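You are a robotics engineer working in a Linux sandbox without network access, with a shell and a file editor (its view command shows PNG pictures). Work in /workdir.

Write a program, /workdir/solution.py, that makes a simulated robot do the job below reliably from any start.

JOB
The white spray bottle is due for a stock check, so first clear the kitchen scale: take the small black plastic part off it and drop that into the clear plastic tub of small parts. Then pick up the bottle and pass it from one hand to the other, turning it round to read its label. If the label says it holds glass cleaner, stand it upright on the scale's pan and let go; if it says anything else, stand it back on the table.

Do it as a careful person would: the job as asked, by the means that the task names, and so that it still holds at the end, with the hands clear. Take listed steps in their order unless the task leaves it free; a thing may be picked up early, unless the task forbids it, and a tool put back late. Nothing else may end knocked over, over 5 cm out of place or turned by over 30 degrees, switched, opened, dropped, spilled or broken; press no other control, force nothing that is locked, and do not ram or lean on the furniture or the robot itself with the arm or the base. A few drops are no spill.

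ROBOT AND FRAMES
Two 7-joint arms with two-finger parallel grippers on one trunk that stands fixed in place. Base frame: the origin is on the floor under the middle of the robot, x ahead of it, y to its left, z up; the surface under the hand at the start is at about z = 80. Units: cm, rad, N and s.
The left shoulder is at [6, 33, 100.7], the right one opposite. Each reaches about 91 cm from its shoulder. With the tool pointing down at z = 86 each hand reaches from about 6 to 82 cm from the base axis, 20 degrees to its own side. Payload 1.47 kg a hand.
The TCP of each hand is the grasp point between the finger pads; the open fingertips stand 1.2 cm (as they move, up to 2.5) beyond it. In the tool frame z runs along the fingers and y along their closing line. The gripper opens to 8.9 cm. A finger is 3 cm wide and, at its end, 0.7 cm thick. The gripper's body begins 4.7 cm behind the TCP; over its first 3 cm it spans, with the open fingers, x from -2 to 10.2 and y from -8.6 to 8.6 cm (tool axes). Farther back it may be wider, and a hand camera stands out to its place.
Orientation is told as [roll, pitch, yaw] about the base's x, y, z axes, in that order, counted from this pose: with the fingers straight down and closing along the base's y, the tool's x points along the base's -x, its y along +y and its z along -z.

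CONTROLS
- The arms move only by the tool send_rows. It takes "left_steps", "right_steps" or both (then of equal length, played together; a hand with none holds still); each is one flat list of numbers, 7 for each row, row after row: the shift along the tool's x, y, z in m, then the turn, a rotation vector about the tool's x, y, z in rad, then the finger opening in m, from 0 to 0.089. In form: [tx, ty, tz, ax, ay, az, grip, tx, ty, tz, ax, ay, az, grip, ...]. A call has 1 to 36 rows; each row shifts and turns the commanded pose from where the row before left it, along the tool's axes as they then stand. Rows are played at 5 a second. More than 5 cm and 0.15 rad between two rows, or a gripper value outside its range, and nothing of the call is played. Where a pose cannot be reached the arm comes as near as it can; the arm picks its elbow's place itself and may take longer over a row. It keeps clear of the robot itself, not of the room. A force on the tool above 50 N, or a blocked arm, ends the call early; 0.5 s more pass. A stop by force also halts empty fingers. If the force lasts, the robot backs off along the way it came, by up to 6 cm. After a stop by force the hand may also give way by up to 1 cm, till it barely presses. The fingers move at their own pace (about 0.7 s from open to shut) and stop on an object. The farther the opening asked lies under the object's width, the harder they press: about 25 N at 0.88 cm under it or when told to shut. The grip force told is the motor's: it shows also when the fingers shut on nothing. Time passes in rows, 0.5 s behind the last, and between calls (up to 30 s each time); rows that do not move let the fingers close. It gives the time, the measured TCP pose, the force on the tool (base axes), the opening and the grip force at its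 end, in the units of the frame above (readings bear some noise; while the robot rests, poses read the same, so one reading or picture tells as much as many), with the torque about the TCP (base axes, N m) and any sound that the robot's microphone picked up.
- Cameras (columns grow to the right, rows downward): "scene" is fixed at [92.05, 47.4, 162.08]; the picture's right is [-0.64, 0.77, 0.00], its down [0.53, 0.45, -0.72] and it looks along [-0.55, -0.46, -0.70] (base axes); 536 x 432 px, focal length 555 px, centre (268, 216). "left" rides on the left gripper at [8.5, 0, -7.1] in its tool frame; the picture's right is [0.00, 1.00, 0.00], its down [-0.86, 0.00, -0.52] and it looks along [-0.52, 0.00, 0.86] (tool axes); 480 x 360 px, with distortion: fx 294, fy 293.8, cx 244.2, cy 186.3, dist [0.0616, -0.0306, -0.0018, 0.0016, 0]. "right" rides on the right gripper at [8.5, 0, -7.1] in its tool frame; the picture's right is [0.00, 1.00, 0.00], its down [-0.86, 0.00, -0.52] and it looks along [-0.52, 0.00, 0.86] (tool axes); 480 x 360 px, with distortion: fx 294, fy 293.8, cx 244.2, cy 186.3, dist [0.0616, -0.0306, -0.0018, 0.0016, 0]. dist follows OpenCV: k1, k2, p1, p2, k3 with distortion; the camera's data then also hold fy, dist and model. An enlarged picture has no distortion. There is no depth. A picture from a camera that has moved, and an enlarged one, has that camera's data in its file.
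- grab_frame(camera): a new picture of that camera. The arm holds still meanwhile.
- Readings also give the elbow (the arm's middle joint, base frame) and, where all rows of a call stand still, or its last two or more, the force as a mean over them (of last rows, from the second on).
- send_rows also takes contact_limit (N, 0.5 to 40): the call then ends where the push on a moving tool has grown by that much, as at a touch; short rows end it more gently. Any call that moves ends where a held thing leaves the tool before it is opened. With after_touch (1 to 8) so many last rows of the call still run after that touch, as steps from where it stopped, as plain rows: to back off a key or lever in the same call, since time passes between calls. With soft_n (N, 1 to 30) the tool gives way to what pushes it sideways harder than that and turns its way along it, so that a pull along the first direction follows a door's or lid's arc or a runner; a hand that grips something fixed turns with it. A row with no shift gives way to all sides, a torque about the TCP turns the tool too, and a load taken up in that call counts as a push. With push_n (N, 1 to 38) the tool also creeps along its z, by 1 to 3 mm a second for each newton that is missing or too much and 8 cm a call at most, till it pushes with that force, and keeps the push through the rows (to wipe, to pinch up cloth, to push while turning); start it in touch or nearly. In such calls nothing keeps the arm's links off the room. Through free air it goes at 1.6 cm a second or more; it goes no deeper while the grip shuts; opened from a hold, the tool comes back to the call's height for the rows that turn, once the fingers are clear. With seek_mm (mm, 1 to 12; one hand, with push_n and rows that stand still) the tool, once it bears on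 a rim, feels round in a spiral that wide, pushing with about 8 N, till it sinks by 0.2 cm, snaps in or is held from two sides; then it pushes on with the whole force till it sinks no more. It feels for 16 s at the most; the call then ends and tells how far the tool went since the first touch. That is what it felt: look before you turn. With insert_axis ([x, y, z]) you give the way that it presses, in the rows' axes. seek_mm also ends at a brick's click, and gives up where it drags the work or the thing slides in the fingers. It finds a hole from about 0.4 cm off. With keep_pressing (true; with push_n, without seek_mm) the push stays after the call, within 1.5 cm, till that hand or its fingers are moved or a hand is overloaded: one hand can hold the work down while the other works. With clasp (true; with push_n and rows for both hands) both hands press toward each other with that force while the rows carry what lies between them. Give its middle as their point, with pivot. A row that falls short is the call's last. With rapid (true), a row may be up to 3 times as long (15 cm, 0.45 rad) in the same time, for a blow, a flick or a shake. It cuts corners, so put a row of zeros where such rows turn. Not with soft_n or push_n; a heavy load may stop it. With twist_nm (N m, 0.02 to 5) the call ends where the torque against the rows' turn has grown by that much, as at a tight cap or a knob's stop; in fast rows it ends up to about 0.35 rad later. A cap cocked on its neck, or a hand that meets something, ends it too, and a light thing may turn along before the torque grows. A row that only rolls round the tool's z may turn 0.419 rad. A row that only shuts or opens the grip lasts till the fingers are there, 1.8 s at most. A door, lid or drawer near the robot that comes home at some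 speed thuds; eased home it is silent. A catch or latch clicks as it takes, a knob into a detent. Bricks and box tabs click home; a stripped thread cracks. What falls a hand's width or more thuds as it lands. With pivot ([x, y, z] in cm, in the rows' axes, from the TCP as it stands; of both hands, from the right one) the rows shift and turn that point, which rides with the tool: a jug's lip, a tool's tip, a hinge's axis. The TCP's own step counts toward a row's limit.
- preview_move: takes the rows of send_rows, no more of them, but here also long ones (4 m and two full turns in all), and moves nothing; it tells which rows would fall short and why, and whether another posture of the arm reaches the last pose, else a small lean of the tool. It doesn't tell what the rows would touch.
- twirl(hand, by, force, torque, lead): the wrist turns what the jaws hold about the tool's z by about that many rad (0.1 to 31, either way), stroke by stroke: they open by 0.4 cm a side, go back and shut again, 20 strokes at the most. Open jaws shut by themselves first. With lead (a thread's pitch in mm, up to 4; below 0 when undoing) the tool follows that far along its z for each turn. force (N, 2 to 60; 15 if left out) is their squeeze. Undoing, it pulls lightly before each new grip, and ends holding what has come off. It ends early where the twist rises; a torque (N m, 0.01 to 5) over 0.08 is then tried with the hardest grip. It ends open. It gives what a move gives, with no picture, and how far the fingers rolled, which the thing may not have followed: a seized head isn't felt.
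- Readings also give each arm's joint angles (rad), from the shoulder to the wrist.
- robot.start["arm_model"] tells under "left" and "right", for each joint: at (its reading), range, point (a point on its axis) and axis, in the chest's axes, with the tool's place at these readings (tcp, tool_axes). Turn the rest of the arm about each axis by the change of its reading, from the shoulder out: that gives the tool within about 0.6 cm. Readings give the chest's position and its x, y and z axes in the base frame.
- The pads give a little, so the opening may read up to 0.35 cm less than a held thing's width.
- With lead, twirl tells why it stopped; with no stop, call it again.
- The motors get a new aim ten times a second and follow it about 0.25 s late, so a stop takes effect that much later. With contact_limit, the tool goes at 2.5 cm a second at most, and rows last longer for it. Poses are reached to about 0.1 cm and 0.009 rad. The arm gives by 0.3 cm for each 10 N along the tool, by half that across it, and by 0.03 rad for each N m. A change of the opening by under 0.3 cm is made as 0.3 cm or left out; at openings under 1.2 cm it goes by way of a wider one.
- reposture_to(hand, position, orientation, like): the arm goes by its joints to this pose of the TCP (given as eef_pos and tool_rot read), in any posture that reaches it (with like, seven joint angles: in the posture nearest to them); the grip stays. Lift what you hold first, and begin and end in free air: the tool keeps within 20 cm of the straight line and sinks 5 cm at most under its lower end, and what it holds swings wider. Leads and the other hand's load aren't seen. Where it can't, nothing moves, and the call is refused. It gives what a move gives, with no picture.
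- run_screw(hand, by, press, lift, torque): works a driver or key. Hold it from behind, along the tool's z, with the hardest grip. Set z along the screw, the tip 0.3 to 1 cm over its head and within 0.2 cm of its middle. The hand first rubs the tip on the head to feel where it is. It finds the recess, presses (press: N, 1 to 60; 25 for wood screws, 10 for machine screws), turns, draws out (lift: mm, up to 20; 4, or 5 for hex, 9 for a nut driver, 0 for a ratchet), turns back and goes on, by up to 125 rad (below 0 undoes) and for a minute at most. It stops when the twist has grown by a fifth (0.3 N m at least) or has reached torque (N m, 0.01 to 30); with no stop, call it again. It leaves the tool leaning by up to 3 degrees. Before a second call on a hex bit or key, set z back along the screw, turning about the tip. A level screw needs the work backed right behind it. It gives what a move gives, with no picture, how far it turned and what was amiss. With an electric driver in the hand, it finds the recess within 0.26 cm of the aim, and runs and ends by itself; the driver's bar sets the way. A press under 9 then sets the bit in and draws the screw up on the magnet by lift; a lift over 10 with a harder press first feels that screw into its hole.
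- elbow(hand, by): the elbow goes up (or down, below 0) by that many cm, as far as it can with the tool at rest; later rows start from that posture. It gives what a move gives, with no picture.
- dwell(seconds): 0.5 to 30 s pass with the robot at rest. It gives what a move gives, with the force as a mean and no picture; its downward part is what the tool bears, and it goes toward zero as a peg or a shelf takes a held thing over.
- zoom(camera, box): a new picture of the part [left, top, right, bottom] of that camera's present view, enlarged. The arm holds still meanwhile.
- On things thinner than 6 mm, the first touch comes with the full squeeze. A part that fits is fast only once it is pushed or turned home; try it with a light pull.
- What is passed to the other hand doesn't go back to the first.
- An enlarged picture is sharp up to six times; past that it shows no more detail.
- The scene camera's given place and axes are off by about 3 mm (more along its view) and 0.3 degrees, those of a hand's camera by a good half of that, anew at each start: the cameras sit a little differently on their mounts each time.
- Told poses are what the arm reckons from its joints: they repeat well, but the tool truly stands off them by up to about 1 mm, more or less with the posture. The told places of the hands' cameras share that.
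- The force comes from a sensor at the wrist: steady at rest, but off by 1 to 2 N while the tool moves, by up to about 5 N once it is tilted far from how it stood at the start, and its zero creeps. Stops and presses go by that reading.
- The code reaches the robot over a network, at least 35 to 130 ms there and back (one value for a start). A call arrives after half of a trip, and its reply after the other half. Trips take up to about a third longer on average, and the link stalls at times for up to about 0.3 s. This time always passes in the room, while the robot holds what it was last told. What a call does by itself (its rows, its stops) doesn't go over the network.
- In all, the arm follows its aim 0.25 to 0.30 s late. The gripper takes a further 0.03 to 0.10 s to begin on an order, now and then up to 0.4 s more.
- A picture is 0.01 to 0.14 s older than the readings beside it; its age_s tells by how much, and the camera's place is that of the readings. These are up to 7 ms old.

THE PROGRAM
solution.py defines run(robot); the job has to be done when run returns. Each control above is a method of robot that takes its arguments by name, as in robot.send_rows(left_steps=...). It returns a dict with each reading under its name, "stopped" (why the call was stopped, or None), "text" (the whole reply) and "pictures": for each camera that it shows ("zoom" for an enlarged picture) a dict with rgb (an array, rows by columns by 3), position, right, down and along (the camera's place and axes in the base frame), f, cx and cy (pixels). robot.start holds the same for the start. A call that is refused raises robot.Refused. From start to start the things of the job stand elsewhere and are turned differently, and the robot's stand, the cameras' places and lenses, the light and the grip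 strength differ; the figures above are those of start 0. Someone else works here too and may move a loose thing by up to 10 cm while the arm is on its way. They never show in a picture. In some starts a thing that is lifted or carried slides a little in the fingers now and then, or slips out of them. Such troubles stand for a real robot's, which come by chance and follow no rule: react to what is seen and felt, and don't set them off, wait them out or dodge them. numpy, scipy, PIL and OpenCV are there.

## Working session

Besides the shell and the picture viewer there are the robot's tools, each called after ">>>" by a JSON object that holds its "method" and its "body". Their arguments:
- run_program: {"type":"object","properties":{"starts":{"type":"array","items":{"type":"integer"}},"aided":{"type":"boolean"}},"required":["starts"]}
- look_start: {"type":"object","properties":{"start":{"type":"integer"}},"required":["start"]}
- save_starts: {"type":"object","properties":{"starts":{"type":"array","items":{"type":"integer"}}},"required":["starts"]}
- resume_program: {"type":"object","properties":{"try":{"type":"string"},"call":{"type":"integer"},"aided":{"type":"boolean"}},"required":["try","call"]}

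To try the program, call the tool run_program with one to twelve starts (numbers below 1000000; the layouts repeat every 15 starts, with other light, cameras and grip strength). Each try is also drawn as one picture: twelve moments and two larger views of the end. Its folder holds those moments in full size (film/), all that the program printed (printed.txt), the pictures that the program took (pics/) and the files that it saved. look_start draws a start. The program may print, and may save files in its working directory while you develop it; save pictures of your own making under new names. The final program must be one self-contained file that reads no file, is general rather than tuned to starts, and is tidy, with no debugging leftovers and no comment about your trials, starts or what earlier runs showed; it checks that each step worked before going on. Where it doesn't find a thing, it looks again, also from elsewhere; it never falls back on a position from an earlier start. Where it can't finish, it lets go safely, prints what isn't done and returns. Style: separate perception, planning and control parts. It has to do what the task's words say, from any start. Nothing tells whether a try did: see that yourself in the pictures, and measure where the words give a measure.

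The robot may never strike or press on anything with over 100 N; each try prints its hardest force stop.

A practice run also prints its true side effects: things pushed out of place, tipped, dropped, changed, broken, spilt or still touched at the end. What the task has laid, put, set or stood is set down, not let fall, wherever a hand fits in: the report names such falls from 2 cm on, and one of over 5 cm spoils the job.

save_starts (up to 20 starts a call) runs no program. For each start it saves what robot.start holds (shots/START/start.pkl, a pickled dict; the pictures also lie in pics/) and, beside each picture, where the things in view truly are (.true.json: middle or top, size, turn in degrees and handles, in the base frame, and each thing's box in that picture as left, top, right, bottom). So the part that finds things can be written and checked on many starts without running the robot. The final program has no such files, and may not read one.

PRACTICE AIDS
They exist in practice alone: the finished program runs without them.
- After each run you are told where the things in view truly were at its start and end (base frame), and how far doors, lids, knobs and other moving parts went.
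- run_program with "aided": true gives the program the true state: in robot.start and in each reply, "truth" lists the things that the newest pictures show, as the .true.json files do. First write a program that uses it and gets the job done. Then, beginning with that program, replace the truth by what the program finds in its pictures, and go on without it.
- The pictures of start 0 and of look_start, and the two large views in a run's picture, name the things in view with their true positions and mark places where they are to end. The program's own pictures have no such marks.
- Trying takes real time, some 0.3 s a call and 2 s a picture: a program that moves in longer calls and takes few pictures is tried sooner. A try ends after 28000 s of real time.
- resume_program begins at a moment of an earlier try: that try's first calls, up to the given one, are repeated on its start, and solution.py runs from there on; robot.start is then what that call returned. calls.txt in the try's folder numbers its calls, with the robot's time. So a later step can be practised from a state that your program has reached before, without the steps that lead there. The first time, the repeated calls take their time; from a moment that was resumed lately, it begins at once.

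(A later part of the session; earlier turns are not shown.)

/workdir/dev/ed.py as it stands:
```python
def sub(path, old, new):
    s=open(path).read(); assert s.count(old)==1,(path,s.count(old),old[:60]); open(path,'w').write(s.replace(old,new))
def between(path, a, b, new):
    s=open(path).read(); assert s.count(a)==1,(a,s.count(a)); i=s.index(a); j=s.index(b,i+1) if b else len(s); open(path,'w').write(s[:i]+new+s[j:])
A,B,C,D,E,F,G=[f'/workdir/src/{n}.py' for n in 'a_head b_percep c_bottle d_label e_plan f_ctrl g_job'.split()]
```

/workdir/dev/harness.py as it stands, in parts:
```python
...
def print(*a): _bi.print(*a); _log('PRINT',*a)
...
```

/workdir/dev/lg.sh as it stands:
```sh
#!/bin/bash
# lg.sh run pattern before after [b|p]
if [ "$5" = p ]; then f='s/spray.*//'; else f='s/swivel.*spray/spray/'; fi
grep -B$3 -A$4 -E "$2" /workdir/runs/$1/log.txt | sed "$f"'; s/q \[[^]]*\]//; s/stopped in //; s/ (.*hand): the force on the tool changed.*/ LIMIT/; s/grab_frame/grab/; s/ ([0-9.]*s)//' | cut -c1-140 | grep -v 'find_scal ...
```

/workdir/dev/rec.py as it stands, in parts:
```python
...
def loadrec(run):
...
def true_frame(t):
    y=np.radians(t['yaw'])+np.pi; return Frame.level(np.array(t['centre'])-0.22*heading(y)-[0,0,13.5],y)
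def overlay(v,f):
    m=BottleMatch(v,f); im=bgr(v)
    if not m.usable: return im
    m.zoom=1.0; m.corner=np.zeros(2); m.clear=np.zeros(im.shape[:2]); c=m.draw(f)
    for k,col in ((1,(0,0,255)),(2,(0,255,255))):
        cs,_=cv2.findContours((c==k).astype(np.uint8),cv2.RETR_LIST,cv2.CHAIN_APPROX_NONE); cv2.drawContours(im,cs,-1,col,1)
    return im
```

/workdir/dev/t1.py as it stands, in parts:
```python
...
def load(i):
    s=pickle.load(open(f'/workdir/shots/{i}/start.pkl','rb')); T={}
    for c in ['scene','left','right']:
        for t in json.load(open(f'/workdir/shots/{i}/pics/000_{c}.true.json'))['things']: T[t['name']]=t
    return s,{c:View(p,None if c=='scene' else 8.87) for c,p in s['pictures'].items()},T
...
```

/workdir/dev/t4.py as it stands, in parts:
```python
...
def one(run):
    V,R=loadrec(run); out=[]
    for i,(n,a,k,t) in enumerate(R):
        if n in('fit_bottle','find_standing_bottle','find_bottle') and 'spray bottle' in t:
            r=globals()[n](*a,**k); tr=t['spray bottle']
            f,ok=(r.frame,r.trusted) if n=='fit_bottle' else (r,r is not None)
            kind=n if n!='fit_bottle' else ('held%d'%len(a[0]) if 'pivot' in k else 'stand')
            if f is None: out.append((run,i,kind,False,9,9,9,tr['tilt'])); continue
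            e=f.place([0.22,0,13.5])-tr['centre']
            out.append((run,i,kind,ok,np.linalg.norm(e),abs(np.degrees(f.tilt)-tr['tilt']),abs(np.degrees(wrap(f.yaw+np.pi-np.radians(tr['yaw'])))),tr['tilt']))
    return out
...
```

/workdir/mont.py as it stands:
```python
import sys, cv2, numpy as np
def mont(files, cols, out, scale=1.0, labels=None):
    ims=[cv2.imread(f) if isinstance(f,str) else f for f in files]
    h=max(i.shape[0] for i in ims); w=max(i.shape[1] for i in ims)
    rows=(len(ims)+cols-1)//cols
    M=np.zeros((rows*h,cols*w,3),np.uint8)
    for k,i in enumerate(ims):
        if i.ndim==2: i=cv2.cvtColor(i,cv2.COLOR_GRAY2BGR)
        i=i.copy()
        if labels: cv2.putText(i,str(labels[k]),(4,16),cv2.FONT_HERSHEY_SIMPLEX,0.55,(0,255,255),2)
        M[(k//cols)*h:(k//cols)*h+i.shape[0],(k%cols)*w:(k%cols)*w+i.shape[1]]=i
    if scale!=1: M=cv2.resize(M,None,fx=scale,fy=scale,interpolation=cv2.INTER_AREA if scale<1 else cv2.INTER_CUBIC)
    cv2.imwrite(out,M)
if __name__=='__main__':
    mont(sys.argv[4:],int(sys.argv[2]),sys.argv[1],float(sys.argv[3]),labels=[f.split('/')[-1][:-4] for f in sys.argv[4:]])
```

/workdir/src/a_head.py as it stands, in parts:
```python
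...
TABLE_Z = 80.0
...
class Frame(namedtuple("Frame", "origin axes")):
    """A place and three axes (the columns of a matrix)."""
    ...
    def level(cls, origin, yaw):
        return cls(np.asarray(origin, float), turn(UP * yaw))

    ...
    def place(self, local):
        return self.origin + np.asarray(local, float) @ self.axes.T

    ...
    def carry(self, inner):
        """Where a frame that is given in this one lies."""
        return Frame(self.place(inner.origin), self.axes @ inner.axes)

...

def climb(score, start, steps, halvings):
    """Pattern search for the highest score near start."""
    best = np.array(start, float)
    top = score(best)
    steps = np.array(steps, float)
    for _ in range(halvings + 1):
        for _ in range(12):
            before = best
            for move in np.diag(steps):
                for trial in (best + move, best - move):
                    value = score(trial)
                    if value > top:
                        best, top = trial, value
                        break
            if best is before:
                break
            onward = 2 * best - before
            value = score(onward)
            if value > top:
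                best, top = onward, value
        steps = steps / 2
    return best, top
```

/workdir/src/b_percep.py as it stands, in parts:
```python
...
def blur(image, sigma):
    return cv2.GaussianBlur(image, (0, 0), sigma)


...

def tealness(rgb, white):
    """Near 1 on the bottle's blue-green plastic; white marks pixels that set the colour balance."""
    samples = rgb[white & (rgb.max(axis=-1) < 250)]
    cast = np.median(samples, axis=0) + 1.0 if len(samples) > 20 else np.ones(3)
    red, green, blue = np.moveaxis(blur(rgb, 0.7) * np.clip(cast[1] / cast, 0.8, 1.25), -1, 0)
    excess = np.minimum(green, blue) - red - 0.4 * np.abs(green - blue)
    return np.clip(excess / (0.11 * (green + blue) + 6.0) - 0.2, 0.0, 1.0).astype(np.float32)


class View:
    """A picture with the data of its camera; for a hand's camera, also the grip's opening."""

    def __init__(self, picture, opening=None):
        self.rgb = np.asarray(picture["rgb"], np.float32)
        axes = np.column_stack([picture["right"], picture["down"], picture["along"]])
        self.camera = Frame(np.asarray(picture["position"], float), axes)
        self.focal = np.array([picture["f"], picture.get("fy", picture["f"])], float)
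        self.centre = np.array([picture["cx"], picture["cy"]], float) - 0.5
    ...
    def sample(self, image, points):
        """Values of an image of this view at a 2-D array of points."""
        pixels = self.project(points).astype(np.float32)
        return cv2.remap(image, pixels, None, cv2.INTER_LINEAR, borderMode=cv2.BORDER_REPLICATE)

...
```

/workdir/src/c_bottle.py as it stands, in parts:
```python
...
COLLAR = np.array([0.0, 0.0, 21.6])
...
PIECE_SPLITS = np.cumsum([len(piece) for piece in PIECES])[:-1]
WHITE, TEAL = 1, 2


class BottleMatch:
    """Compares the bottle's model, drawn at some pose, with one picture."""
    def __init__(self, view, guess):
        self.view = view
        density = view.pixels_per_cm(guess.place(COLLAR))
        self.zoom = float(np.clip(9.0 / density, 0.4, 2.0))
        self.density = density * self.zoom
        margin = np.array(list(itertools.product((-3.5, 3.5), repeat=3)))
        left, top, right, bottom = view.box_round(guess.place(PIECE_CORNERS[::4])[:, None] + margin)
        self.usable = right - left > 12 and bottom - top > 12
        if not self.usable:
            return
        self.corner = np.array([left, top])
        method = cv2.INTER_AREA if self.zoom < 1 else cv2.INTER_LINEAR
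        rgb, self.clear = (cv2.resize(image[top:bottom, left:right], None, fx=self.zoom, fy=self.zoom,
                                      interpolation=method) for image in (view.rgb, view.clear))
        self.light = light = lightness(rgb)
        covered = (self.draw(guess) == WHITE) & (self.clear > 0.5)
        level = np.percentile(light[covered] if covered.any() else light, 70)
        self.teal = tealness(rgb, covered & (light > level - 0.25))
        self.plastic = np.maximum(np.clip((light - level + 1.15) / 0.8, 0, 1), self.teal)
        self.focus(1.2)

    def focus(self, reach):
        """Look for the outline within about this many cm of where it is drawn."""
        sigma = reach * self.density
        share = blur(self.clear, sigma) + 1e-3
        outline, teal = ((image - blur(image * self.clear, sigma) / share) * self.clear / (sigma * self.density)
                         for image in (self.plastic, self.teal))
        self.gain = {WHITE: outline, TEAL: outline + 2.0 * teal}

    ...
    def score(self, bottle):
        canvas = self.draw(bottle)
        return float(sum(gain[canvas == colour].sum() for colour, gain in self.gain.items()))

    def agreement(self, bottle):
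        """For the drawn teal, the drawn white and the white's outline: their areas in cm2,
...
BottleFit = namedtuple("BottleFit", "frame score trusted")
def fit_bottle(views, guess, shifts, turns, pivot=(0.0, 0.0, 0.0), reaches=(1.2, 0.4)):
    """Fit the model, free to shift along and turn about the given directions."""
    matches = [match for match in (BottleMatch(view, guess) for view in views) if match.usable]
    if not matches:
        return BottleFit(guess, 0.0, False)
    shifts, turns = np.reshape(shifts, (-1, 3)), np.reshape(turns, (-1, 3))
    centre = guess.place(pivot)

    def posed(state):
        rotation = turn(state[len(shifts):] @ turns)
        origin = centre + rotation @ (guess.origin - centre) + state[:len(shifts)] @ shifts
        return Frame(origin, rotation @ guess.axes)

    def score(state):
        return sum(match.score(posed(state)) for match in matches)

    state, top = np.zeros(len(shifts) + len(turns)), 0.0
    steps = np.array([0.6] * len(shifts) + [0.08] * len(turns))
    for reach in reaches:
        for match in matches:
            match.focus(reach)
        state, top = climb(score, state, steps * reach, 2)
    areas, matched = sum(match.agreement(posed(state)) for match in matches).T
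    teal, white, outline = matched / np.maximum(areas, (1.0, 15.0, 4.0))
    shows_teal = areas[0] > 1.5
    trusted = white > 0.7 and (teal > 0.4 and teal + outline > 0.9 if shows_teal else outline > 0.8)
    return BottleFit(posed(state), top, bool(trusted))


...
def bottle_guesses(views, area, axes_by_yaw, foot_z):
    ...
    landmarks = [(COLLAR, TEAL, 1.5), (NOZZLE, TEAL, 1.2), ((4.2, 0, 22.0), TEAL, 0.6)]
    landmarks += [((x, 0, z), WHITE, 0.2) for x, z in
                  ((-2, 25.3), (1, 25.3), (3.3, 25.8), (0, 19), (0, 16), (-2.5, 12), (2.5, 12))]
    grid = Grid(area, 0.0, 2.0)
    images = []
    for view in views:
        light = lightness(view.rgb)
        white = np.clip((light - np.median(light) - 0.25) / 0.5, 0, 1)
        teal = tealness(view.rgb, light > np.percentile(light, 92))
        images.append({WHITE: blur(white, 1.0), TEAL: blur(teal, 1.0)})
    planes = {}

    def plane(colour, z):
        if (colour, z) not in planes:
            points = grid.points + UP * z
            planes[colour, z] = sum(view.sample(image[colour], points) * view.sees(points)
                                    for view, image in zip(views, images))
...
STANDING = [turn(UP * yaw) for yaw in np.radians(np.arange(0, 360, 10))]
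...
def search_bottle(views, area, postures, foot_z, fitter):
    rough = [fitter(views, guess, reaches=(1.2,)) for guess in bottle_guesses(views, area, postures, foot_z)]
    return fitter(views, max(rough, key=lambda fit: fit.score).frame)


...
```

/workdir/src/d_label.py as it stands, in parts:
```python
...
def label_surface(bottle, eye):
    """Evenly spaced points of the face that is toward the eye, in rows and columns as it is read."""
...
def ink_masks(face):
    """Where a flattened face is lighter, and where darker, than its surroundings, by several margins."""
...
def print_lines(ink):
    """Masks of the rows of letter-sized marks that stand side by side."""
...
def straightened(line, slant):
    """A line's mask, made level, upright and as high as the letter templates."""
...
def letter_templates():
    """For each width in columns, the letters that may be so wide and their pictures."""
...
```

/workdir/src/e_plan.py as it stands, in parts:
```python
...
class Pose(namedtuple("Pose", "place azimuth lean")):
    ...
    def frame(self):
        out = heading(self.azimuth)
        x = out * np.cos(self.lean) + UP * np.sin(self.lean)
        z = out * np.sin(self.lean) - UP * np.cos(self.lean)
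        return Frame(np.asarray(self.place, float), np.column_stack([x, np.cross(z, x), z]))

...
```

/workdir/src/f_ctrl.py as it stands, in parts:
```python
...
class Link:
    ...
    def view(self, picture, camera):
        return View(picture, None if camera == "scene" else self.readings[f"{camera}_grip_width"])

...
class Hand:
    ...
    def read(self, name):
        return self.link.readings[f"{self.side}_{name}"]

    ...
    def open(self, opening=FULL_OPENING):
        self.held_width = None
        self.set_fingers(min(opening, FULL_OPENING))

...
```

```bash
cd /workdir && cat > dev/x.py <<'E'
exec(open('/workdir/dev/rec.py').read())
for run,i in (('010_start4',18),('010_start8',18),('010_start9',17),('010_start9',18)):
    V,R=loadrec(run); n,a,k,t=R[i]; print(run,len(a[0]),a[1:],k,t['spray bottle']['centre'])
E
python dev/x.py; python - <<'E'
exec(open('/workdir/dev/ed.py').read())
between(B,"def tealness(","class View",'''def balanced(rgb, white):
    """The picture without its colour cast; white marks pixels that set the balance."""
    samples = rgb[white & (rgb.max(axis=-1) < 250)]
    cast = np.median(samples, axis=0) + 1.0 if len(samples) > 20 else np.ones(3)
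    return blur(rgb, 0.7) * np.clip(cast[1] / cast, 0.8, 1.25).astype(np.float32)


def tealness(rgb):
    """Near 1 on the bottle's blue-green plastic."""
    red, green, blue = np.moveaxis(rgb, -1, 0)
    excess = np.minimum(green, blue) - red - 0.4 * np.abs(green - blue)
    return np.clip(excess / (0.11 * (green + blue) + 6.0) - 0.2, 0.0, 1.0)


def brownness(rgb):
    """0 on white, grey and teal; about 0.3 on wood."""
    return np.maximum(np.log((rgb[..., 0] + 12.0) / (rgb[..., 1:].mean(axis=-1) + 12.0)) - 0.08, 0.0)


''')
sub(C,"""        self.teal = tealness(rgb, covered & (light > level - 0.25))
        self.plastic = np.maximum(np.clip((light - level + 1.15) / 0.8, 0, 1), self.teal)
""","""        rgb = balanced(rgb, covered & (light > level - 0.25))
        self.teal = tealness(rgb)
        self.plastic = np.maximum(np.clip((light - KB * brownness(rgb) - level + K1) / K2, 0, 1), self.teal)
""")
sub(C,"teal = tealness(view.rgb, light > np.percentile(light, 92))","teal = tealness(balanced(view.rgb, light > np.percentile(light, 92)))")
sub(C,"WHITE, TEAL = 1, 2\n","WHITE, TEAL = 1, 2\nimport os\nKB,K1,K2=map(float,os.environ.get('KK','2,1.15,0.8').split(','))\n")
E
sed -i "s/Pool(8)/Pool(2)/; s/and 'spray bottle' in t:/and 'spray bottle' in t and not(run[:3]=='010' and n!='fit_bottle' and i>16):/" dev/t4.py
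for k in 2,1.15,0.8 3,1.15,0.9 2,1.0,0.9; do echo == $k; KK=$k python dev/t4.py; done
```

```text
010_start4 2 [(np.float64(36.0), np.float64(60.0), np.float64(-27.0), np.float64(-2.9999999999999982)), 81.8] {} [47.6, 6.8, 93.5]
010_start8 2 [(np.float64(40.9), np.float64(64.9), np.float64(-26.9), np.float64(-2.9000000000000004)), 81.8] {} [51.0, 29.2, 93.5]
010_start9 2 [(np.float64(21.36), np.float64(53.36), np.float64(-4.119999999999999), np.float64(27.880000000000003))] {} [37.0, 12.1, 93.5]
010_start9 2 [(np.float64(35.900000000000006), np.float64(59.900000000000006), np.float64(-32.2), np.float64(-8.200000000000003)), 81.8] {} [37.0, 12.1, 93.5]
== 2,1.15,0.8
find_bottle 1 trusted 1 mean [0.35 0.   1.17] max [0.35 0.   1.17]
find_standing_bottle 70 trusted 70 mean [0.21 0.   1.19] max [0.48 0.   5.21]
held1 39 trusted 39 mean [0.25 0.3  1.45] max [0.43 0.94 4.13]
held2 43 trusted 43 mean [0.26 0.48 1.3 ] max [0.98 4.25 4.22]
held3 19 trusted 19 mean [0.37 0.41 1.35] max [1.13 0.86 4.08]
stand 58 trusted 58 mean [0.23 0.   0.88] max [0.45 0.   3.5 ]
('010_start3', 21, 'held3', True) [1.1 0.7 3.  1. ]
('010_start3', 22, 'held2', True) [0.9 0.5 2.8 1. ]
('011_start12', 27, 'held3', True) [0.7 0.9 0.  0. ]
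('011_start12', 28, 'held2', True) [1.  4.2 0.1 0. ]
== 3,1.15,0.9
find_bottle 1 trusted 1 mean [0.35 0.   1.17] max [0.35 0.   1.17]
find_standing_bottle 70 trusted 70 mean [0.21 0.   1.2 ] max [0.48 0.   6.21]
held1 39 trusted 39 mean [0.24 0.3  1.45] max [0.44 0.85 4.13]
held2 43 trusted 43 mean [0.27 0.48 1.3 ] max [0.98 4.25 4.22]
held3 19 trusted 19 mean [0.37 0.39 1.35] max [1.13 0.71 4.08]
stand 58 trusted 58 mean [0.23 0.   1.04] max [0.45 0.   4.  ]
('010_start3', 21, 'held3', True) [1.1 0.7 3.  1. ]
('010_start3', 22, 'held2', True) [1.  0.5 2.8 1. ]
('011_start12', 27, 'held3', True) [0.8 0.1 0.  0. ]
('011_start12', 28, 'held2', True) [1.  4.2 0.1 0. ]
('011_start7', 31, 'find_standing_bottle', True) [0.3 0.  6.2 0. ]
== 2,1.0,0.9
find_bottle 1 trusted 1 mean [0.35 0.   1.17] max [0.35 0.   1.17]
find_standing_bottle 70 trusted 70 mean [0.22 0.   1.25] max [0.47 0.   7.13]
held1 39 trusted 39 mean [0.24 0.3  1.45] max [0.44 0.85 4.13]
held2 43 trusted 43 mean [0.27 0.48 1.3 ] max [0.98 3.33 4.22]
held3 19 trusted 19 mean [0.37 0.41 1.35] max [1.13 0.86 4.08]
stand 58 trusted 58 mean [0.27 0.   1.05] max [0.77 0.   4.  ]
('010_start3', 21, 'held3', True) [1.1 0.7 3.  1. ]
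('010_start3', 22, 'held2', True) [1.  0.5 2.8 1. ]
('011_start11', 15, 'stand', True) [0.8 0.  1.1 0. ]
('011_start12', 27, 'held3', True) [0.8 0.9 0.  0. ]
('011_start12', 28, 'held2', True) [0.8 3.3 0.1 0. ]
('011_start12', 30, 'held2', True) [0.8 1.5 0.  1. ]
('011_start7', 19, 'stand', True) [0.7 0.  1.8 0. ]
('011_start7', 31, 'find_standing_bottle', True) [0.3 0.  7.1 0. ]
```

```bash
cd /workdir && cat > dev/x.py <<'E'
exec(open('/workdir/dev/rec.py').read())
ims=[]
for run,i in (('011_start12',27),('011_start12',28),('010_start3',21),('010_start9',17)):
    V,R=loadrec(run); n,a,k,t=R[i]; tr=t['spray bottle']
    if n=='fit_bottle':
        f=fit_bottle(*a,**k); print(run,'guess',a[1].place([.22,0,13.5]),np.degrees(a[1].tilt))
    else: f=search_bottle(a[0],a[1],STANDING,TABLE_Z,fit_standing_bottle)
    print(run,f.frame.place([.22,0,13.5]),np.degrees(f.frame.tilt),np.degrees(f.frame.yaw),f.score,f.trusted,tr['centre'],tr['yaw'])
    for v in a[0]:
        ims.append(cv2.resize(overlay(v,f.frame),(480,360)))
        m=BottleMatch(v,f.frame)
        if m.usable: ar=m.agreement(f.frame); print('   ',ar[:,0],ar[:,1]/(ar[:,0]+1e-6))
mont(ims,3,'/workdir/view/a.png',1.0)
E
python dev/x.py
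```

```text
011_start12 guess [45.08  3.89 96.62] 0.05729577950627251
011_start12 [45.08  4.28 95.9 ] 0.8594366926958406 89.99244549181404 25.22331630593415 True [45.1, 4.1, 96.6] -90.0
    [ 6.95 78.75 14.09] [0.6  0.94 0.74]
    [ 0.   45.15  6.  ] [0. 1. 1.]
    [ 11.21 135.58  17.01] [0.57 0.91 0.6 ]
011_start12 guess [45.03  3.87 95.91] 4.248415115074136
011_start12 [45.03  3.66 95.59] 4.248415115074136 89.94764537069837 22.185022675120194 True [45.0, 4.2, 96.4] -90.0
    [17.35 98.19 13.09] [0.51 0.74 0.48]
    [ 11.49 138.73  17.31] [0.75 0.89 0.55]
010_start3 guess [41.98 14.83 97.1 ] 0.3437746770793826
010_start3 [42.   15.32 95.06] 0.3437746770793826 89.97294107651229 40.33214419951778 True [41.7, 15.0, 96.1] -93.0
    [ 6.43 85.81 15.27] [0.24 0.92 0.69]
    [ 9.89 33.94  6.91] [0.51 0.84 0.87]
    [ 15.46 130.35  15.85] [0.96 0.87 0.88]
010_start9 [37.14 11.87 93.5 ] 0.0 -44.37746770784939 13.954339957481112 False [37.0, 12.1, 93.5] -48.0
    [14.46 39.94  8.9 ] [0.   0.93 0.81]
    [12.11 88.77 14.16] [0.15 0.95 0.76]
```

View /workdir/view/a.png

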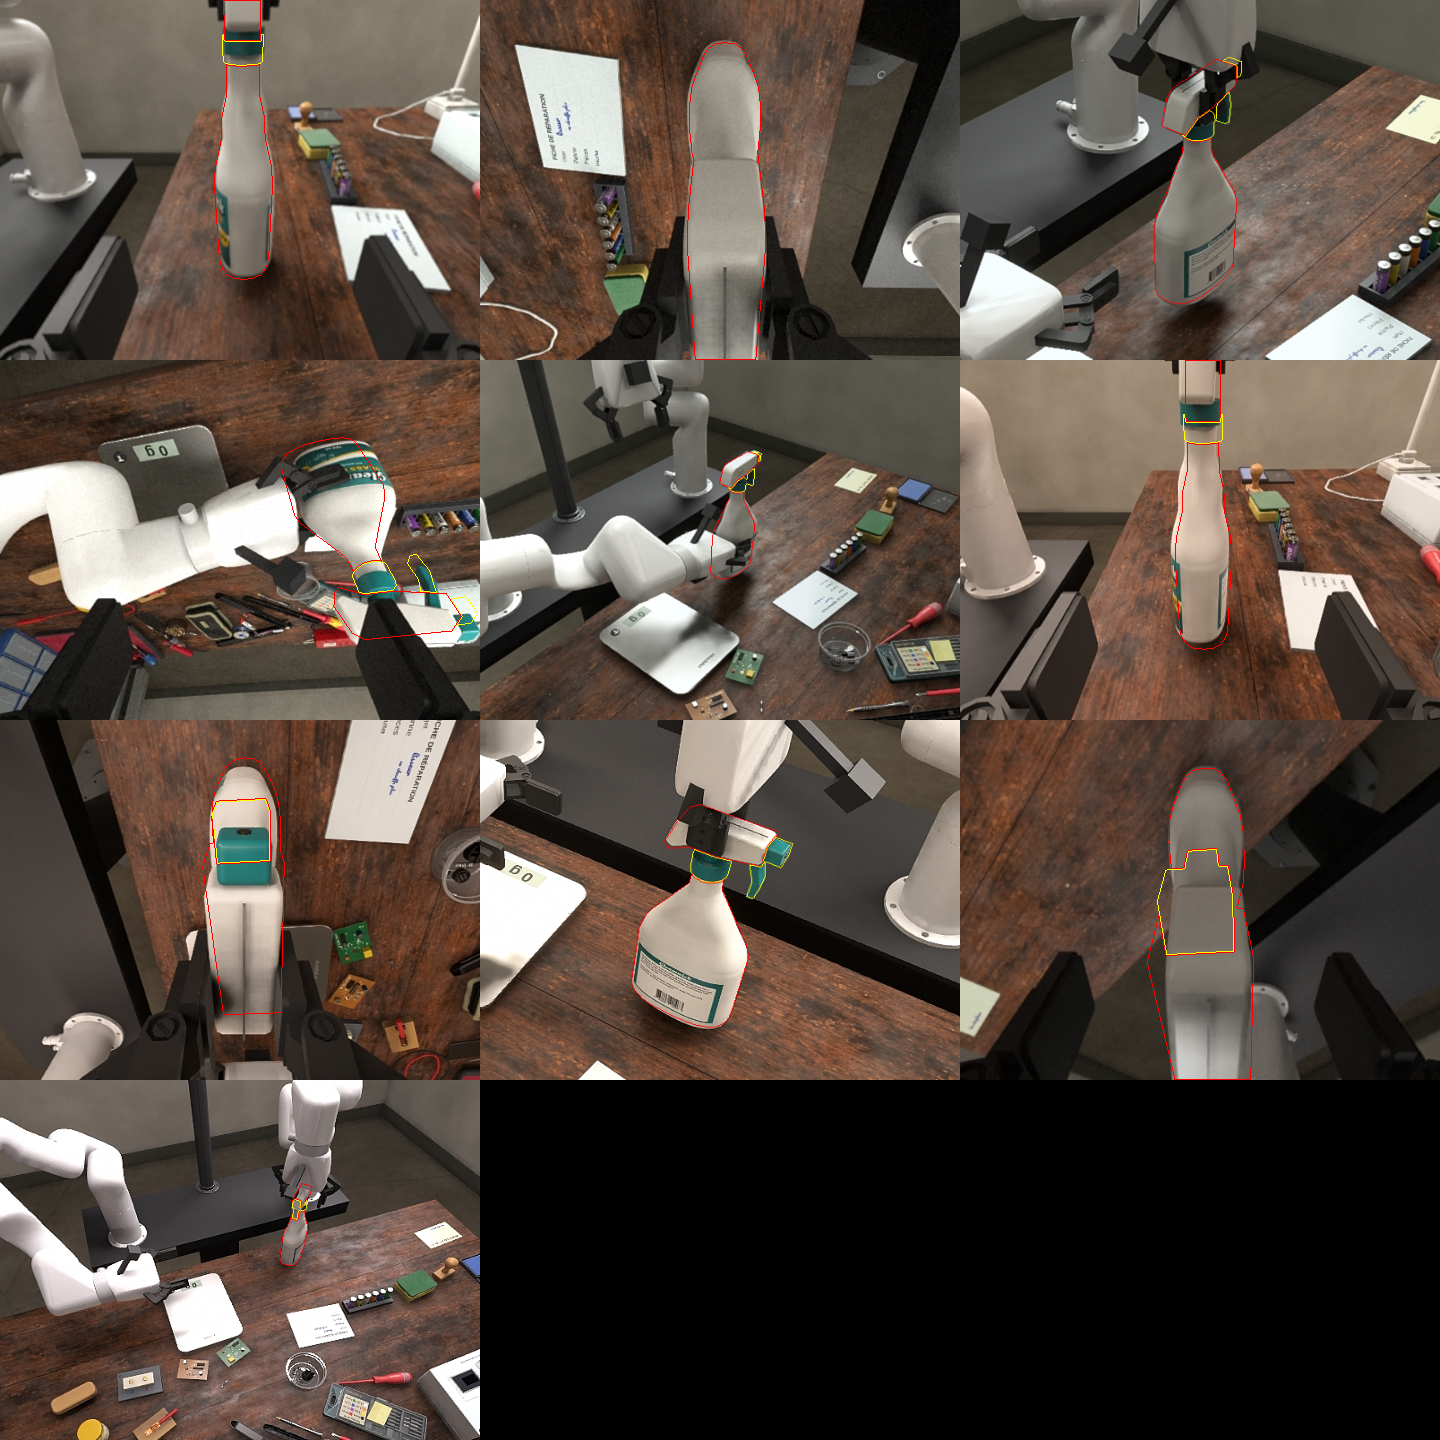

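```bash
cd /workdir && cp src/a_head.py dev/a_old.py && python - <<'E'
exec(open('/workdir/dev/ed.py').read())
between(A,"def climb(",None,'''def climb(score, start, steps, halvings):
    """Pattern search for the highest score near start, along one axis at a time or two together."""
    best = np.array(start, float)
    top = score(best)
    straight = np.diag(steps)
    slanting = [a + sign * b for a, b in itertools.combinations(straight, 2) for sign in (-1, 1)]
    for size in 0.5 ** np.arange(halvings + 1):
        for _ in range(15):
            before = best
            for moves in (straight, slanting):
                for move, sign in itertools.product(moves, (-size, size)):
                    while (value := score(best + sign * move)) > top:
                        best, top = best + sign * move, value
                if best is not before:
                    break
            else:
                break
    return best, top
''')
sub(C,"""    return fitter(views, max(rough, key=lambda fit: fit.score).frame)
""","""    best = max(rough, key=lambda fit: fit.score).frame
    return max((fitter(views, best.carry(Frame.level(np.zeros(3), flip))) for flip in (0.0, np.pi)),
               key=lambda fit: fit.score)
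""")
E
time python dev/t4.py; python dev/x.py
```

```text
find_bottle 1 trusted 1 mean [0.35 0.   1.17] max [0.35 0.   1.17]
find_standing_bottle 70 trusted 70 mean [0.21 0.   1.15] max [0.54 0.   5.21]
held1 39 trusted 39 mean [0.25 0.32 1.45] max [0.43 0.94 4.13]
held2 43 trusted 43 mean [0.25 0.38 1.3 ] max [0.93 0.81 4.22]
held3 19 trusted 19 mean [0.38 0.37 1.35] max [1.13 0.71 4.08]
stand 58 trusted 58 mean [0.25 0.   0.92] max [0.42 0.   3.46]
('010_start3', 21, 'held3', True) [1.1 0.7 3.  1. ]
('010_start3', 22, 'held2', True) [0.9 0.5 2.8 1. ]
('011_start12', 27, 'held3', True) [0.8 0.1 0.  0. ]
('011_start12', 30, 'held2', True) [0.8 0.2 0.  1. ]
011_start12 guess [45.08  3.89 96.62] 0.05729577950627251
011_start12 [45.08  4.21 95.84] 0.05729577950627251 89.99245406187585 25.193989216603228 True [45.1, 4.1, 96.6] -90.0
    [ 7.09 79.8  14.21] [0.6  0.93 0.74]
    [ 0.   46.22  6.3 ] [0.   0.99 1.  ]
    [ 11.22 135.81  17.05] [0.59 0.91 0.6 ]
011_start12 guess [45.03  3.87 95.91] 4.248415115074136
011_start12 [45.03  4.29 95.84] 0.42371335699978413 89.95051652659632 29.398119868264637 True [45.0, 4.2, 96.4] -90.0
    [16.36 96.68 13.01] [0.65 0.78 0.79]
    [ 11.41 136.02  17.16] [0.77 0.9  0.62]
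010_start3 guess [41.98 14.83 97.1 ] 0.3437746770793826
010_start3 [42.   15.32 95.06] 0.3437746770793826 89.97294107651229 40.33214419951778 True [41.7, 15.0, 96.1] -93.0
    [ 6.43 85.81 15.27] [0.24 0.92 0.69]
    [ 9.89 33.94  6.91] [0.51 0.84 0.87]
    [ 15.46 130.35  15.85] [0.96 0.87 0.88]
010_start9 [36.83 12.18 93.5 ] 0.0 133.33070111162732 15.665845687893054 True [37.0, 12.1, 93.5] -48.0
    [ 0.   50.42  9.65] [0.   0.99 0.9 ]
    [  3.97 104.28  15.47] [0.42 0.95 0.75]
real	1m2.868s
user	2m2.055s
sys	0m1.434s
```

```bash
cd /workdir && cat > dev/x.py <<'E'
exec(open('/workdir/dev/rec.py').read())
ims=[]
for run,i in (('011_start12',27),('010_start3',21)):
    V,R=loadrec(run); n,a,k,t=R[i]; tr=t['spray bottle']
    f=fit_bottle(*a,**k).frame; T=true_frame(tr)
    for v in a[0]:
        m=BottleMatch(v,a[1]); m.focus(0.4)
        print(run,np.round([m.score(Frame(f.origin+(T.origin-f.origin)*[0,1,1]*s,f.axes)) for s in (-.5,0,.5,1,1.5)],1))
        ims.append(cv2.resize(overlay(v,T),(480,360)))
mont(ims,3,'/workdir/view/a.png',1.0)
E
python dev/x.py;  dev/lg.sh 010_start3 'fit_bottle' 4 0 | tail -32 | head -22
```

```text
011_start12 [ 6.1  7.6 10.2 11.9  9.3]
011_start12 [4.6 4.7 4.8 4.8 4.7]
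011_start12 [11.1 12.9  8.6  4.9  2.9]
010_start3 [3.6 4.3 5.6 8.2 7.1]
010_start3 [4.9 5.6 6.5 7.8 6.2]
010_start3 [19.3 30.4 18.3  8.6  3.5]
32 send l t 45.5 [44.01, 9.55, 109.94]  F [-0.1, -0.3, 0.1] w 8.88 
33 send l t 48.2 [44.0, 9.44, 104.88]  F [0.0, -0.5, 0.0] w 8.88 
34 grab left view 14 spray  [43.8, 9.1, 93.5] 67.0 0
   fit_bottle [43.78  9.4  80.  ] yaw -110.5 tilt 0.0 s=8.8 True
--
37 send l t 52.8 [44.04, 9.45, 108.69]  F [0.4, -0.2, -8.2] w 2.41 
38 send l t 55.6 [42.07, 14.46, 108.7]  F [-0.2, -0.5, -7.9] w 2.41 
39 send r t 57.0 [42.01, -4.2, 99.03]  F [0.0, -0.3, 0.2] w 8.88 
40 grab right view 15 spray  [41.8, 14.5, 96.6] -3.0 1
   fit_bottle [42.15 14.64 83.28] yaw 180.0 tilt 0.5 s=15.9 True
41 zoom right view 16 spray  [41.8, 14.5, 96.6] -3.0 1
   read_label ['GLASS CLEANER']
42 send l t 63.2 [41.87, 14.85, 108.87]  F [0.2, -0.6, -8.5] w 2.41 
43 grab right view 17 spray  [42.3, 14.9, 96.2] 177.0 0
   fit_bottle [41.93 14.76 83.04] yaw 0.1 tilt 0.3 s=15.9 True
--
45 send l t 66.8 [41.76, 14.61, 109.43]  F [-0.1, 0.1, -7.9] w 2.41 
46 grab right view 19 spray  [41.7, 15.0, 96.1] -93.0 1
47 grab left view 20 spray  [41.7, 15.0, 96.1] -93.0 1
48 zoom scene view 21 spray  [41.7, 15.0, 96.1] -93.0 1
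   fit_bottle [42.   15.02 81.56] yaw 90.0 tilt 0.3 s=36.2 True
--
```

View /workdir/view/a.png

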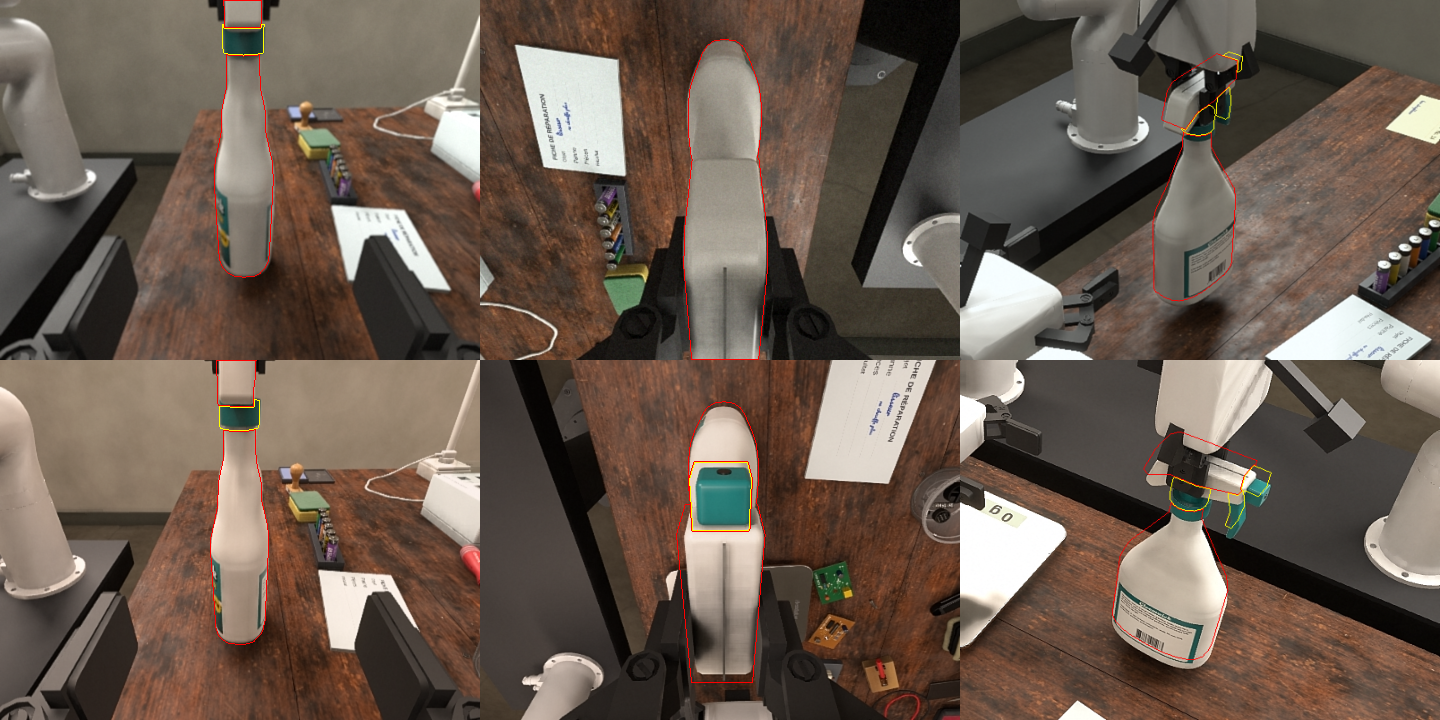

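```bash
cd /workdir && python - <<'E'
exec(open('/workdir/dev/ed.py').read())
sub(C,"""        self.view = view
        density =""","""        self.view = view
        self.weight = min(1.0, 35.0 / np.linalg.norm(guess.place(COLLAR) - view.camera.origin)) ** 2
        density =""")
sub(C,"""    \"\"\"Fit the model, free to shift along and turn about the given directions.\"\"\"""","""    \"\"\"Fit the model, free to shift along and turn about the given directions.
    Far cameras count for less, as the error of their aim grows with the distance.\"\"\"""")
sub(C,"return sum(match.score(posed(state)) for match in matches)","return sum(match.weight * match.score(posed(state)) for match in matches)")
sub(C,"state, top = np.zeros(len(shifts) + len(turns)), 0.0","state = np.zeros(len(shifts) + len(turns))")
sub(C,"state, top = climb(score, state, steps * reach, 2)\n    areas, matched = sum(match.agreement(posed(state)) for match in matches).T","state, _ = climb(score, state, steps * reach, 2)\n    bottle = posed(state)\n    areas, matched = sum(match.agreement(bottle) for match in matches).T")
sub(C,"return BottleFit(posed(state), top, bool(trusted))","return BottleFit(bottle, sum(match.score(bottle) for match in matches), bool(trusted))")
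sub(C,"import os\nKB,K1,K2=map(float,os.environ.get('KK','2,1.15,0.8').split(','))\n","")
sub(C,"KB * brownness(rgb) - level + K1) / K2","2.0 * brownness(rgb) - level + 1.15) / 0.8")
E
time python dev/t4.py; cat dev/t2.py | head -40
```

```text
find_bottle 1 trusted 1 mean [0.18 0.   0.25] max [0.18 0.   0.25]
find_standing_bottle 70 trusted 70 mean [0.19 0.   1.08] max [0.34 0.   4.5 ]
held1 39 trusted 39 mean [0.25 0.32 1.45] max [0.43 0.94 4.13]
held2 43 trusted 43 mean [0.21 0.38 1.3 ] max [0.48 0.98 4.22]
held3 19 trusted 19 mean [0.22 0.57 1.35] max [0.43 2.18 4.08]
stand 58 trusted 58 mean [0.25 0.   0.92] max [0.42 0.   3.46]
('011_start11', 20, 'held3', True) [0.1 2.2 2.9 0. ]
exec(open('/workdir/dev/t1.py').read().split("if __name__")[0]); exec(open('/workdir/src/c_bottle.py').read())
def true_frame(t):
    y=np.radians(t['yaw'])+np.pi; return Frame.level(np.array(t['centre'])-0.22*heading(y)-[0,0,13.5],y)
def overlay(v,f,pad=20):
    m=BottleMatch(v,f); im=v.rgb[...,::-1].astype(np.uint8).copy()
    if not m.usable: return im
    m.zoom=1.0; m.corner=np.zeros(2); m.clear=np.zeros(im.shape[:2]); c=m.draw(f)
    for k,col in ((1,(0,0,255)),(2,(0,255,255))):
        cs,_=cv2.findContours((c==k).astype(np.uint8),cv2.RETR_LIST,cv2.CHAIN_APPROX_NONE); cv2.drawContours(im,cs,-1,col,1)
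    return im
if __name__=='__main__':
  for i in N:
    s,V,T=load(i); vs=list(V.values()); t0=time.time(); tf=true_frame(T['spray bottle']); out=f'{i} '
    for sub in (vs,[V['scene']],[V['left']]):
        f=find_standing_bottle(sub)
        if f is None: out+='NONE | '; continue
        a=sum(m.agreement(f) for m in (BottleMatch(v,f) for v in sub) if m.usable)
        out+=f"{(f.origin-tf.origin)[:2]} {np.degrees(wrap(f.yaw-tf.yaw)):.0f} ({a[1]/a[0]:.2f} {a[3]/a[2]:.2f}) | "
    print(out,f'{time.time()-t0:.1f}s')
real	1m30.257s
user	2m49.347s
sys	0m1.856s
```

```bash
cd /workdir && cat > dev/l3.py <<'E'
exec(open('/workdir/dev/rec.py').read())
L=pickle.load(open('/workdir/dev/labels.pkl','rb'))
T=letter_templates()
for k in (0,4,9,18,22,30):
    r,(p,o),org,ax=L[k]
    v=View(p,o); b=Frame(org,ax)
    flat=v.sample(v.rgb,label_surface(b,v.camera.origin)); m=ink_masks(flat)
    for ink in m[0:4]:
        for line in print_lines(ink):
            if 120<np.nonzero(line)[0].mean()<165:
                s=straightened(line,0); bl=(s**2).sum(0); 
                end=12+np.argmax(bl[12:]<0.3); best={}
                for w,(ls,ps) in T.items():
                    for st in range(2,14):
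                        if st+w>end+2 or st+w<end-4: continue
                        c=((ps-s[:,st:st+w].ravel())**2).sum(1)+bl[:st].sum()+bl[st+w:end+2].sum()
                        for l,x in zip(ls,c): best[l]=min(best.get(l,1e9),x)
                print(k,[(l,round(float(best[l]),1)) for l in sorted(best,key=best.get)[:4]],end=' ')
    print()
E
python dev/l3.py | sed "s/'//g"
```

```text
0 [(0, 11.8), (G, 13.6), (O, 15.0), (9, 18.2)] 0 [(0, 13.7), (O, 14.0), (G, 16.1), (6, 20.0)] 0 [(0, 19.8), (G, 20.4), (O, 20.9), (C, 26.3)] 0 [(0, 20.1), (O, 21.5), (G, 22.8), (D, 27.3)] 
4 [(0, 11.8), (G, 11.8), (O, 14.1), (Q, 19.1)] 4 [(G, 12.4), (0, 13.0), (O, 13.4), (C, 18.5)] 4 [(G, 12.4), (0, 12.5), (O, 14.2), (Q, 19.1)] 4 [(0, 15.3), (G, 16.2), (O, 17.1), (Q, 23.1)] 
9 [(0, 13.1), (O, 15.7), (G, 16.9), (C, 21.2)] 9 [(0, 14.6), (O, 16.8), (G, 16.9), (C, 23.3)] 9 [(0, 17.0), (G, 19.4), (O, 19.5), (C, 25.0)] 9 [(G, 18.9), (O, 21.1), (0, 21.4), (C, 26.8)] 
18 [(O, 19.8), (0, 19.9), (G, 23.1), (6, 23.8)] 18 [(0, 19.8), (O, 20.8), (G, 23.5), (6, 24.9)] 18 [(G, 17.1), (0, 18.6), (O, 18.9), (C, 24.4)] 18 [(O, 17.6), (G, 18.5), (0, 19.1), (Q, 24.5)] 
22 [(W, 174.2), (M, 198.1), (w, 212.9), (m, 222.3)] 22 [(0, 13.0), (O, 14.2), (G, 15.5), (C, 19.3)] 22 [(G, 18.2), (0, 18.2), (O, 18.3), (6, 22.8)] 22 [(0, 15.4), (G, 16.9), (O, 17.2), (D, 24.1)] 
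30 [(0, 9.3), (G, 13.3), (O, 15.0), (9, 18.9)] 30 [(0, 13.3), (O, 14.2), (G, 15.2), (C, 19.8)] 30 [(0, 14.1), (G, 14.7), (O, 15.6), (C, 21.0)] 30 [(G, 14.6), (0, 14.6), (O, 15.6), (C, 21.3)] 
```

```bash
cd /workdir && export OMP_NUM_THREADS=1 OPENBLAS_NUM_THREADS=1; for k in 1.2,14,0.4 1.2,22,0.45 1.6,12,0.4 0.9,22,0.45; do echo == $k; LL=$k python dev/l5.py | cut -c1-330; done
```

```text
== 1.2,14,0.4
real 0 [15  5] [{'0LASS CLEANER': 0.2, '750 mf': 0.22, '8GWWtU7tC': 0.37, 'NEW': 0.28}, {'0LASS CLEANER': 0.2, '750 mt': 0.2, 'SGWWtU7tC': 0.37, 'NEW': 0.32}, {'0LASS CLEANER': 0.2, '8GfBtttPSC': 0.39, '75O': 0.22, 'NEV': 0.38}, {'0LASS CLEANER': 0.2, '750 mt': 0.22, '8GfBtttPSC': 0.4, 'NEW': 0.32}, {'0LASS CLEANER': 0.2, '8GfSt
real 1 [9 9 2] [{'oLASS CLEANER f': 0.31, 'SGWWttUtC': 0.37, '75O': 0.22, 'NEW': 0.38}, {'oLASS CLEANER': 0.29, '75O mi': 0.19, 'SGWWtttXtC': 0.37, 'NEW': 0.37}, {'grLASS CLEANEH': 0.31, '8GWRttXtC': 0.38, '750': 0.18, 'NEW': 0.34}, {'oLASS CLEANE44 t': 0.31, 'SGWWttUtC': 0.38, '750': 0.21, 'NtW': 0.39}, {'oLASS CLEANER': 0.26, 
real 2 [ 0  2 18] [{'44LASS CLEANEte': 0.31, 'SGttttUtC': 0.4, '75O': 0.17}, {'VLASS CLEANEte': 0.29, '8GW9tU7SC': 0.4, '750': 0.23}, {'44LASS CLEANEn': 0.3, '8GWWttUtC': 0.39, '75O': 0.21}, {'0LASS CLEANEte': 0.29, '76O mt': 0.25}, {'0LASS CLEANER': 0.28, '75O mt': 0.25}] ok 
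== 1.2,22,0.45
real 0 [15  5] [{'0LASS CLEANER': 0.23, '750 mf': 0.26, '8GWWtU7tC': 0.41, 'NEW': 0.33}, {'0LASS CLEANER': 0.23, '750 mt': 0.24, 'SGWWtU7tC': 0.41, 'NEW': 0.37}, {'0LASS CLEANER': 0.24, '9GWtttUtC': 0.42, '75O': 0.25, 'NEV': 0.43}, {'0LASS CLEANER': 0.24, '750 mt': 0.26, '8GRtU7SC': 0.43, 'NEW': 0.37}, {'0LASS CLEANER': 0.23, '8
real 1 [13  6  1] [{'oLASS CLEANER f': 0.34, 'SGWWttUtC': 0.41, '75O': 0.25, 'NEW': 0.44}, {'oLASS CLEANEH t': 0.35, 'SGWWttUtC': 0.42, '750': 0.25, 'NtW': 0.44}, {'oLASS CLEANER': 0.29, '76O mt': 0.26, 'SGWWttUtC': 0.42, 'NEW': 0.44}, {'f oLASS CLEANER': 0.34, 'SGWWttUtC': 0.41, '750': 0.27, 'NEW': 0.41}, {'oLASS CLEANER': 0.29
real 2 [ 0  3 17] [{'VLASS CLEANER': 0.33, 'SGttttUtC': 0.43, '75O': 0.21}, {'0LASS CLEANEn': 0.33, '9GttttUtC': 0.44, '750': 0.27}, {'VLASS CLEANEn': 0.34, '8GWWttUtC': 0.43, '75O': 0.25}, {'0LASS CLEANEte': 0.34, '76O mt': 0.29}, {'0LASS CLEANER': 0.32, '75O mt': 0.3}] ok 
== 1.6,12,0.4
real 0 [ 4 10  6] [{'0LASS CLEANiER': 0.18, '750 mf': 0.2, 'SGfBtttPSC': 0.33, 'NiEW': 0.26}, {'GLASS CLEANiER': 0.18, 'SGfBtttPSC': 0.33, '75O': 0.2, 'NEW': 0.25}, {'0LASS CLEANiER': 0.18, 'SGWWBt8PSC': 0.33, '76O mt': 0.21, 'NiEW': 0.3}, {'GLASS CLEANiER': 0.19, '8GWWtttPSC': 0.32, '75O': 0.19, 'N1EW': 0.3}, {'GLASS CLEANiER':
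real 1 [ 0 10  6  4] [{'GLASS CLEANEiR': 0.23, 'SGW8tttPtCfK': 0.33, '75O': 0.17, 'WEW': 0.32}, {'4 oLASS CLEANE44': 0.27, 'SGWWtttPtC': 0.31, '750': 0.21, 'NiEk': 0.38}, {'oLASS CLEANER': 0.25, '75O m4': 0.19, 'SGWWtttXtC': 0.31, 'WEW': 0.31}, {'pLASS CLEANEiR': 0.24, '8GfBtttPSC': 0.33, '750': 0.18, 'WEW': 0.31}, {'gLASS CLEAN
real 2 [2 4 8 6] [{'44LASS CLEANiEts': 0.27, 'SGttttUtC': 0.33, '750': 0.16}, {'GLASS CLEANEts': 0.25, '8GW9tttPSC': 0.33, '750': 0.21, 'wtv': 0.4}, {'44LASS CLEANiEw': 0.26, '8GfWtttPtC': 0.33, '76O': 0.19}, {'0LASS CLEANiEte': 0.26, '76O mt': 0.23}, {'44LASS CLEANEte': 0.29, 'SGf9tttPSC': 0.33, '799 m4': 0.37}] ok 
== 0.9,22,0.45
real 0 [15  5] [{'0LASS CLEANER': 0.24, '75O mi': 0.27, 'NEW': 0.33}, {'0LASS CLEANER': 0.25, '750 mt': 0.25, 'NEW': 0.38}, {'0LASS CLEANER': 0.25, '75O': 0.26, 'NEV': 0.45}, {'0LASS CLEANER': 0.25, '750 mt': 0.26, 'NEW': 0.38}, {'0LASS CLEANER': 0.24, '750': 0.22, 'NEW': 0.42}] ok [{'0LASS CLEANER': 0.24, '75O mi': 0.27, 'NEW':
real 1 [12  7  1] [{'oLASS CLEANER f': 0.37, '75O': 0.26}, {'oLASS CLEANEH t': 0.38, '75O': 0.26}, {'oLASS CLEANER': 0.31, '750 mf': 0.27}, {'t oLASS CLEANER': 0.37, '750': 0.28, 'NEW': 0.43}, {'reLASS CLEANER': 0.4, 'NEW': 0.4}] ok 
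real 2 [ 0  2 18] [{'vLASS CLEANEte': 0.38, '75O': 0.22}, {'vLASS CLEANEn': 0.36, '750': 0.28}, {'vLASS CLEANEn': 0.37, '750': 0.26}, {'0LASS CLEANEte': 0.36, '76O mt': 0.3}, {'0LASS CLEANER': 0.35, '75O mt': 0.31}] ok 
```

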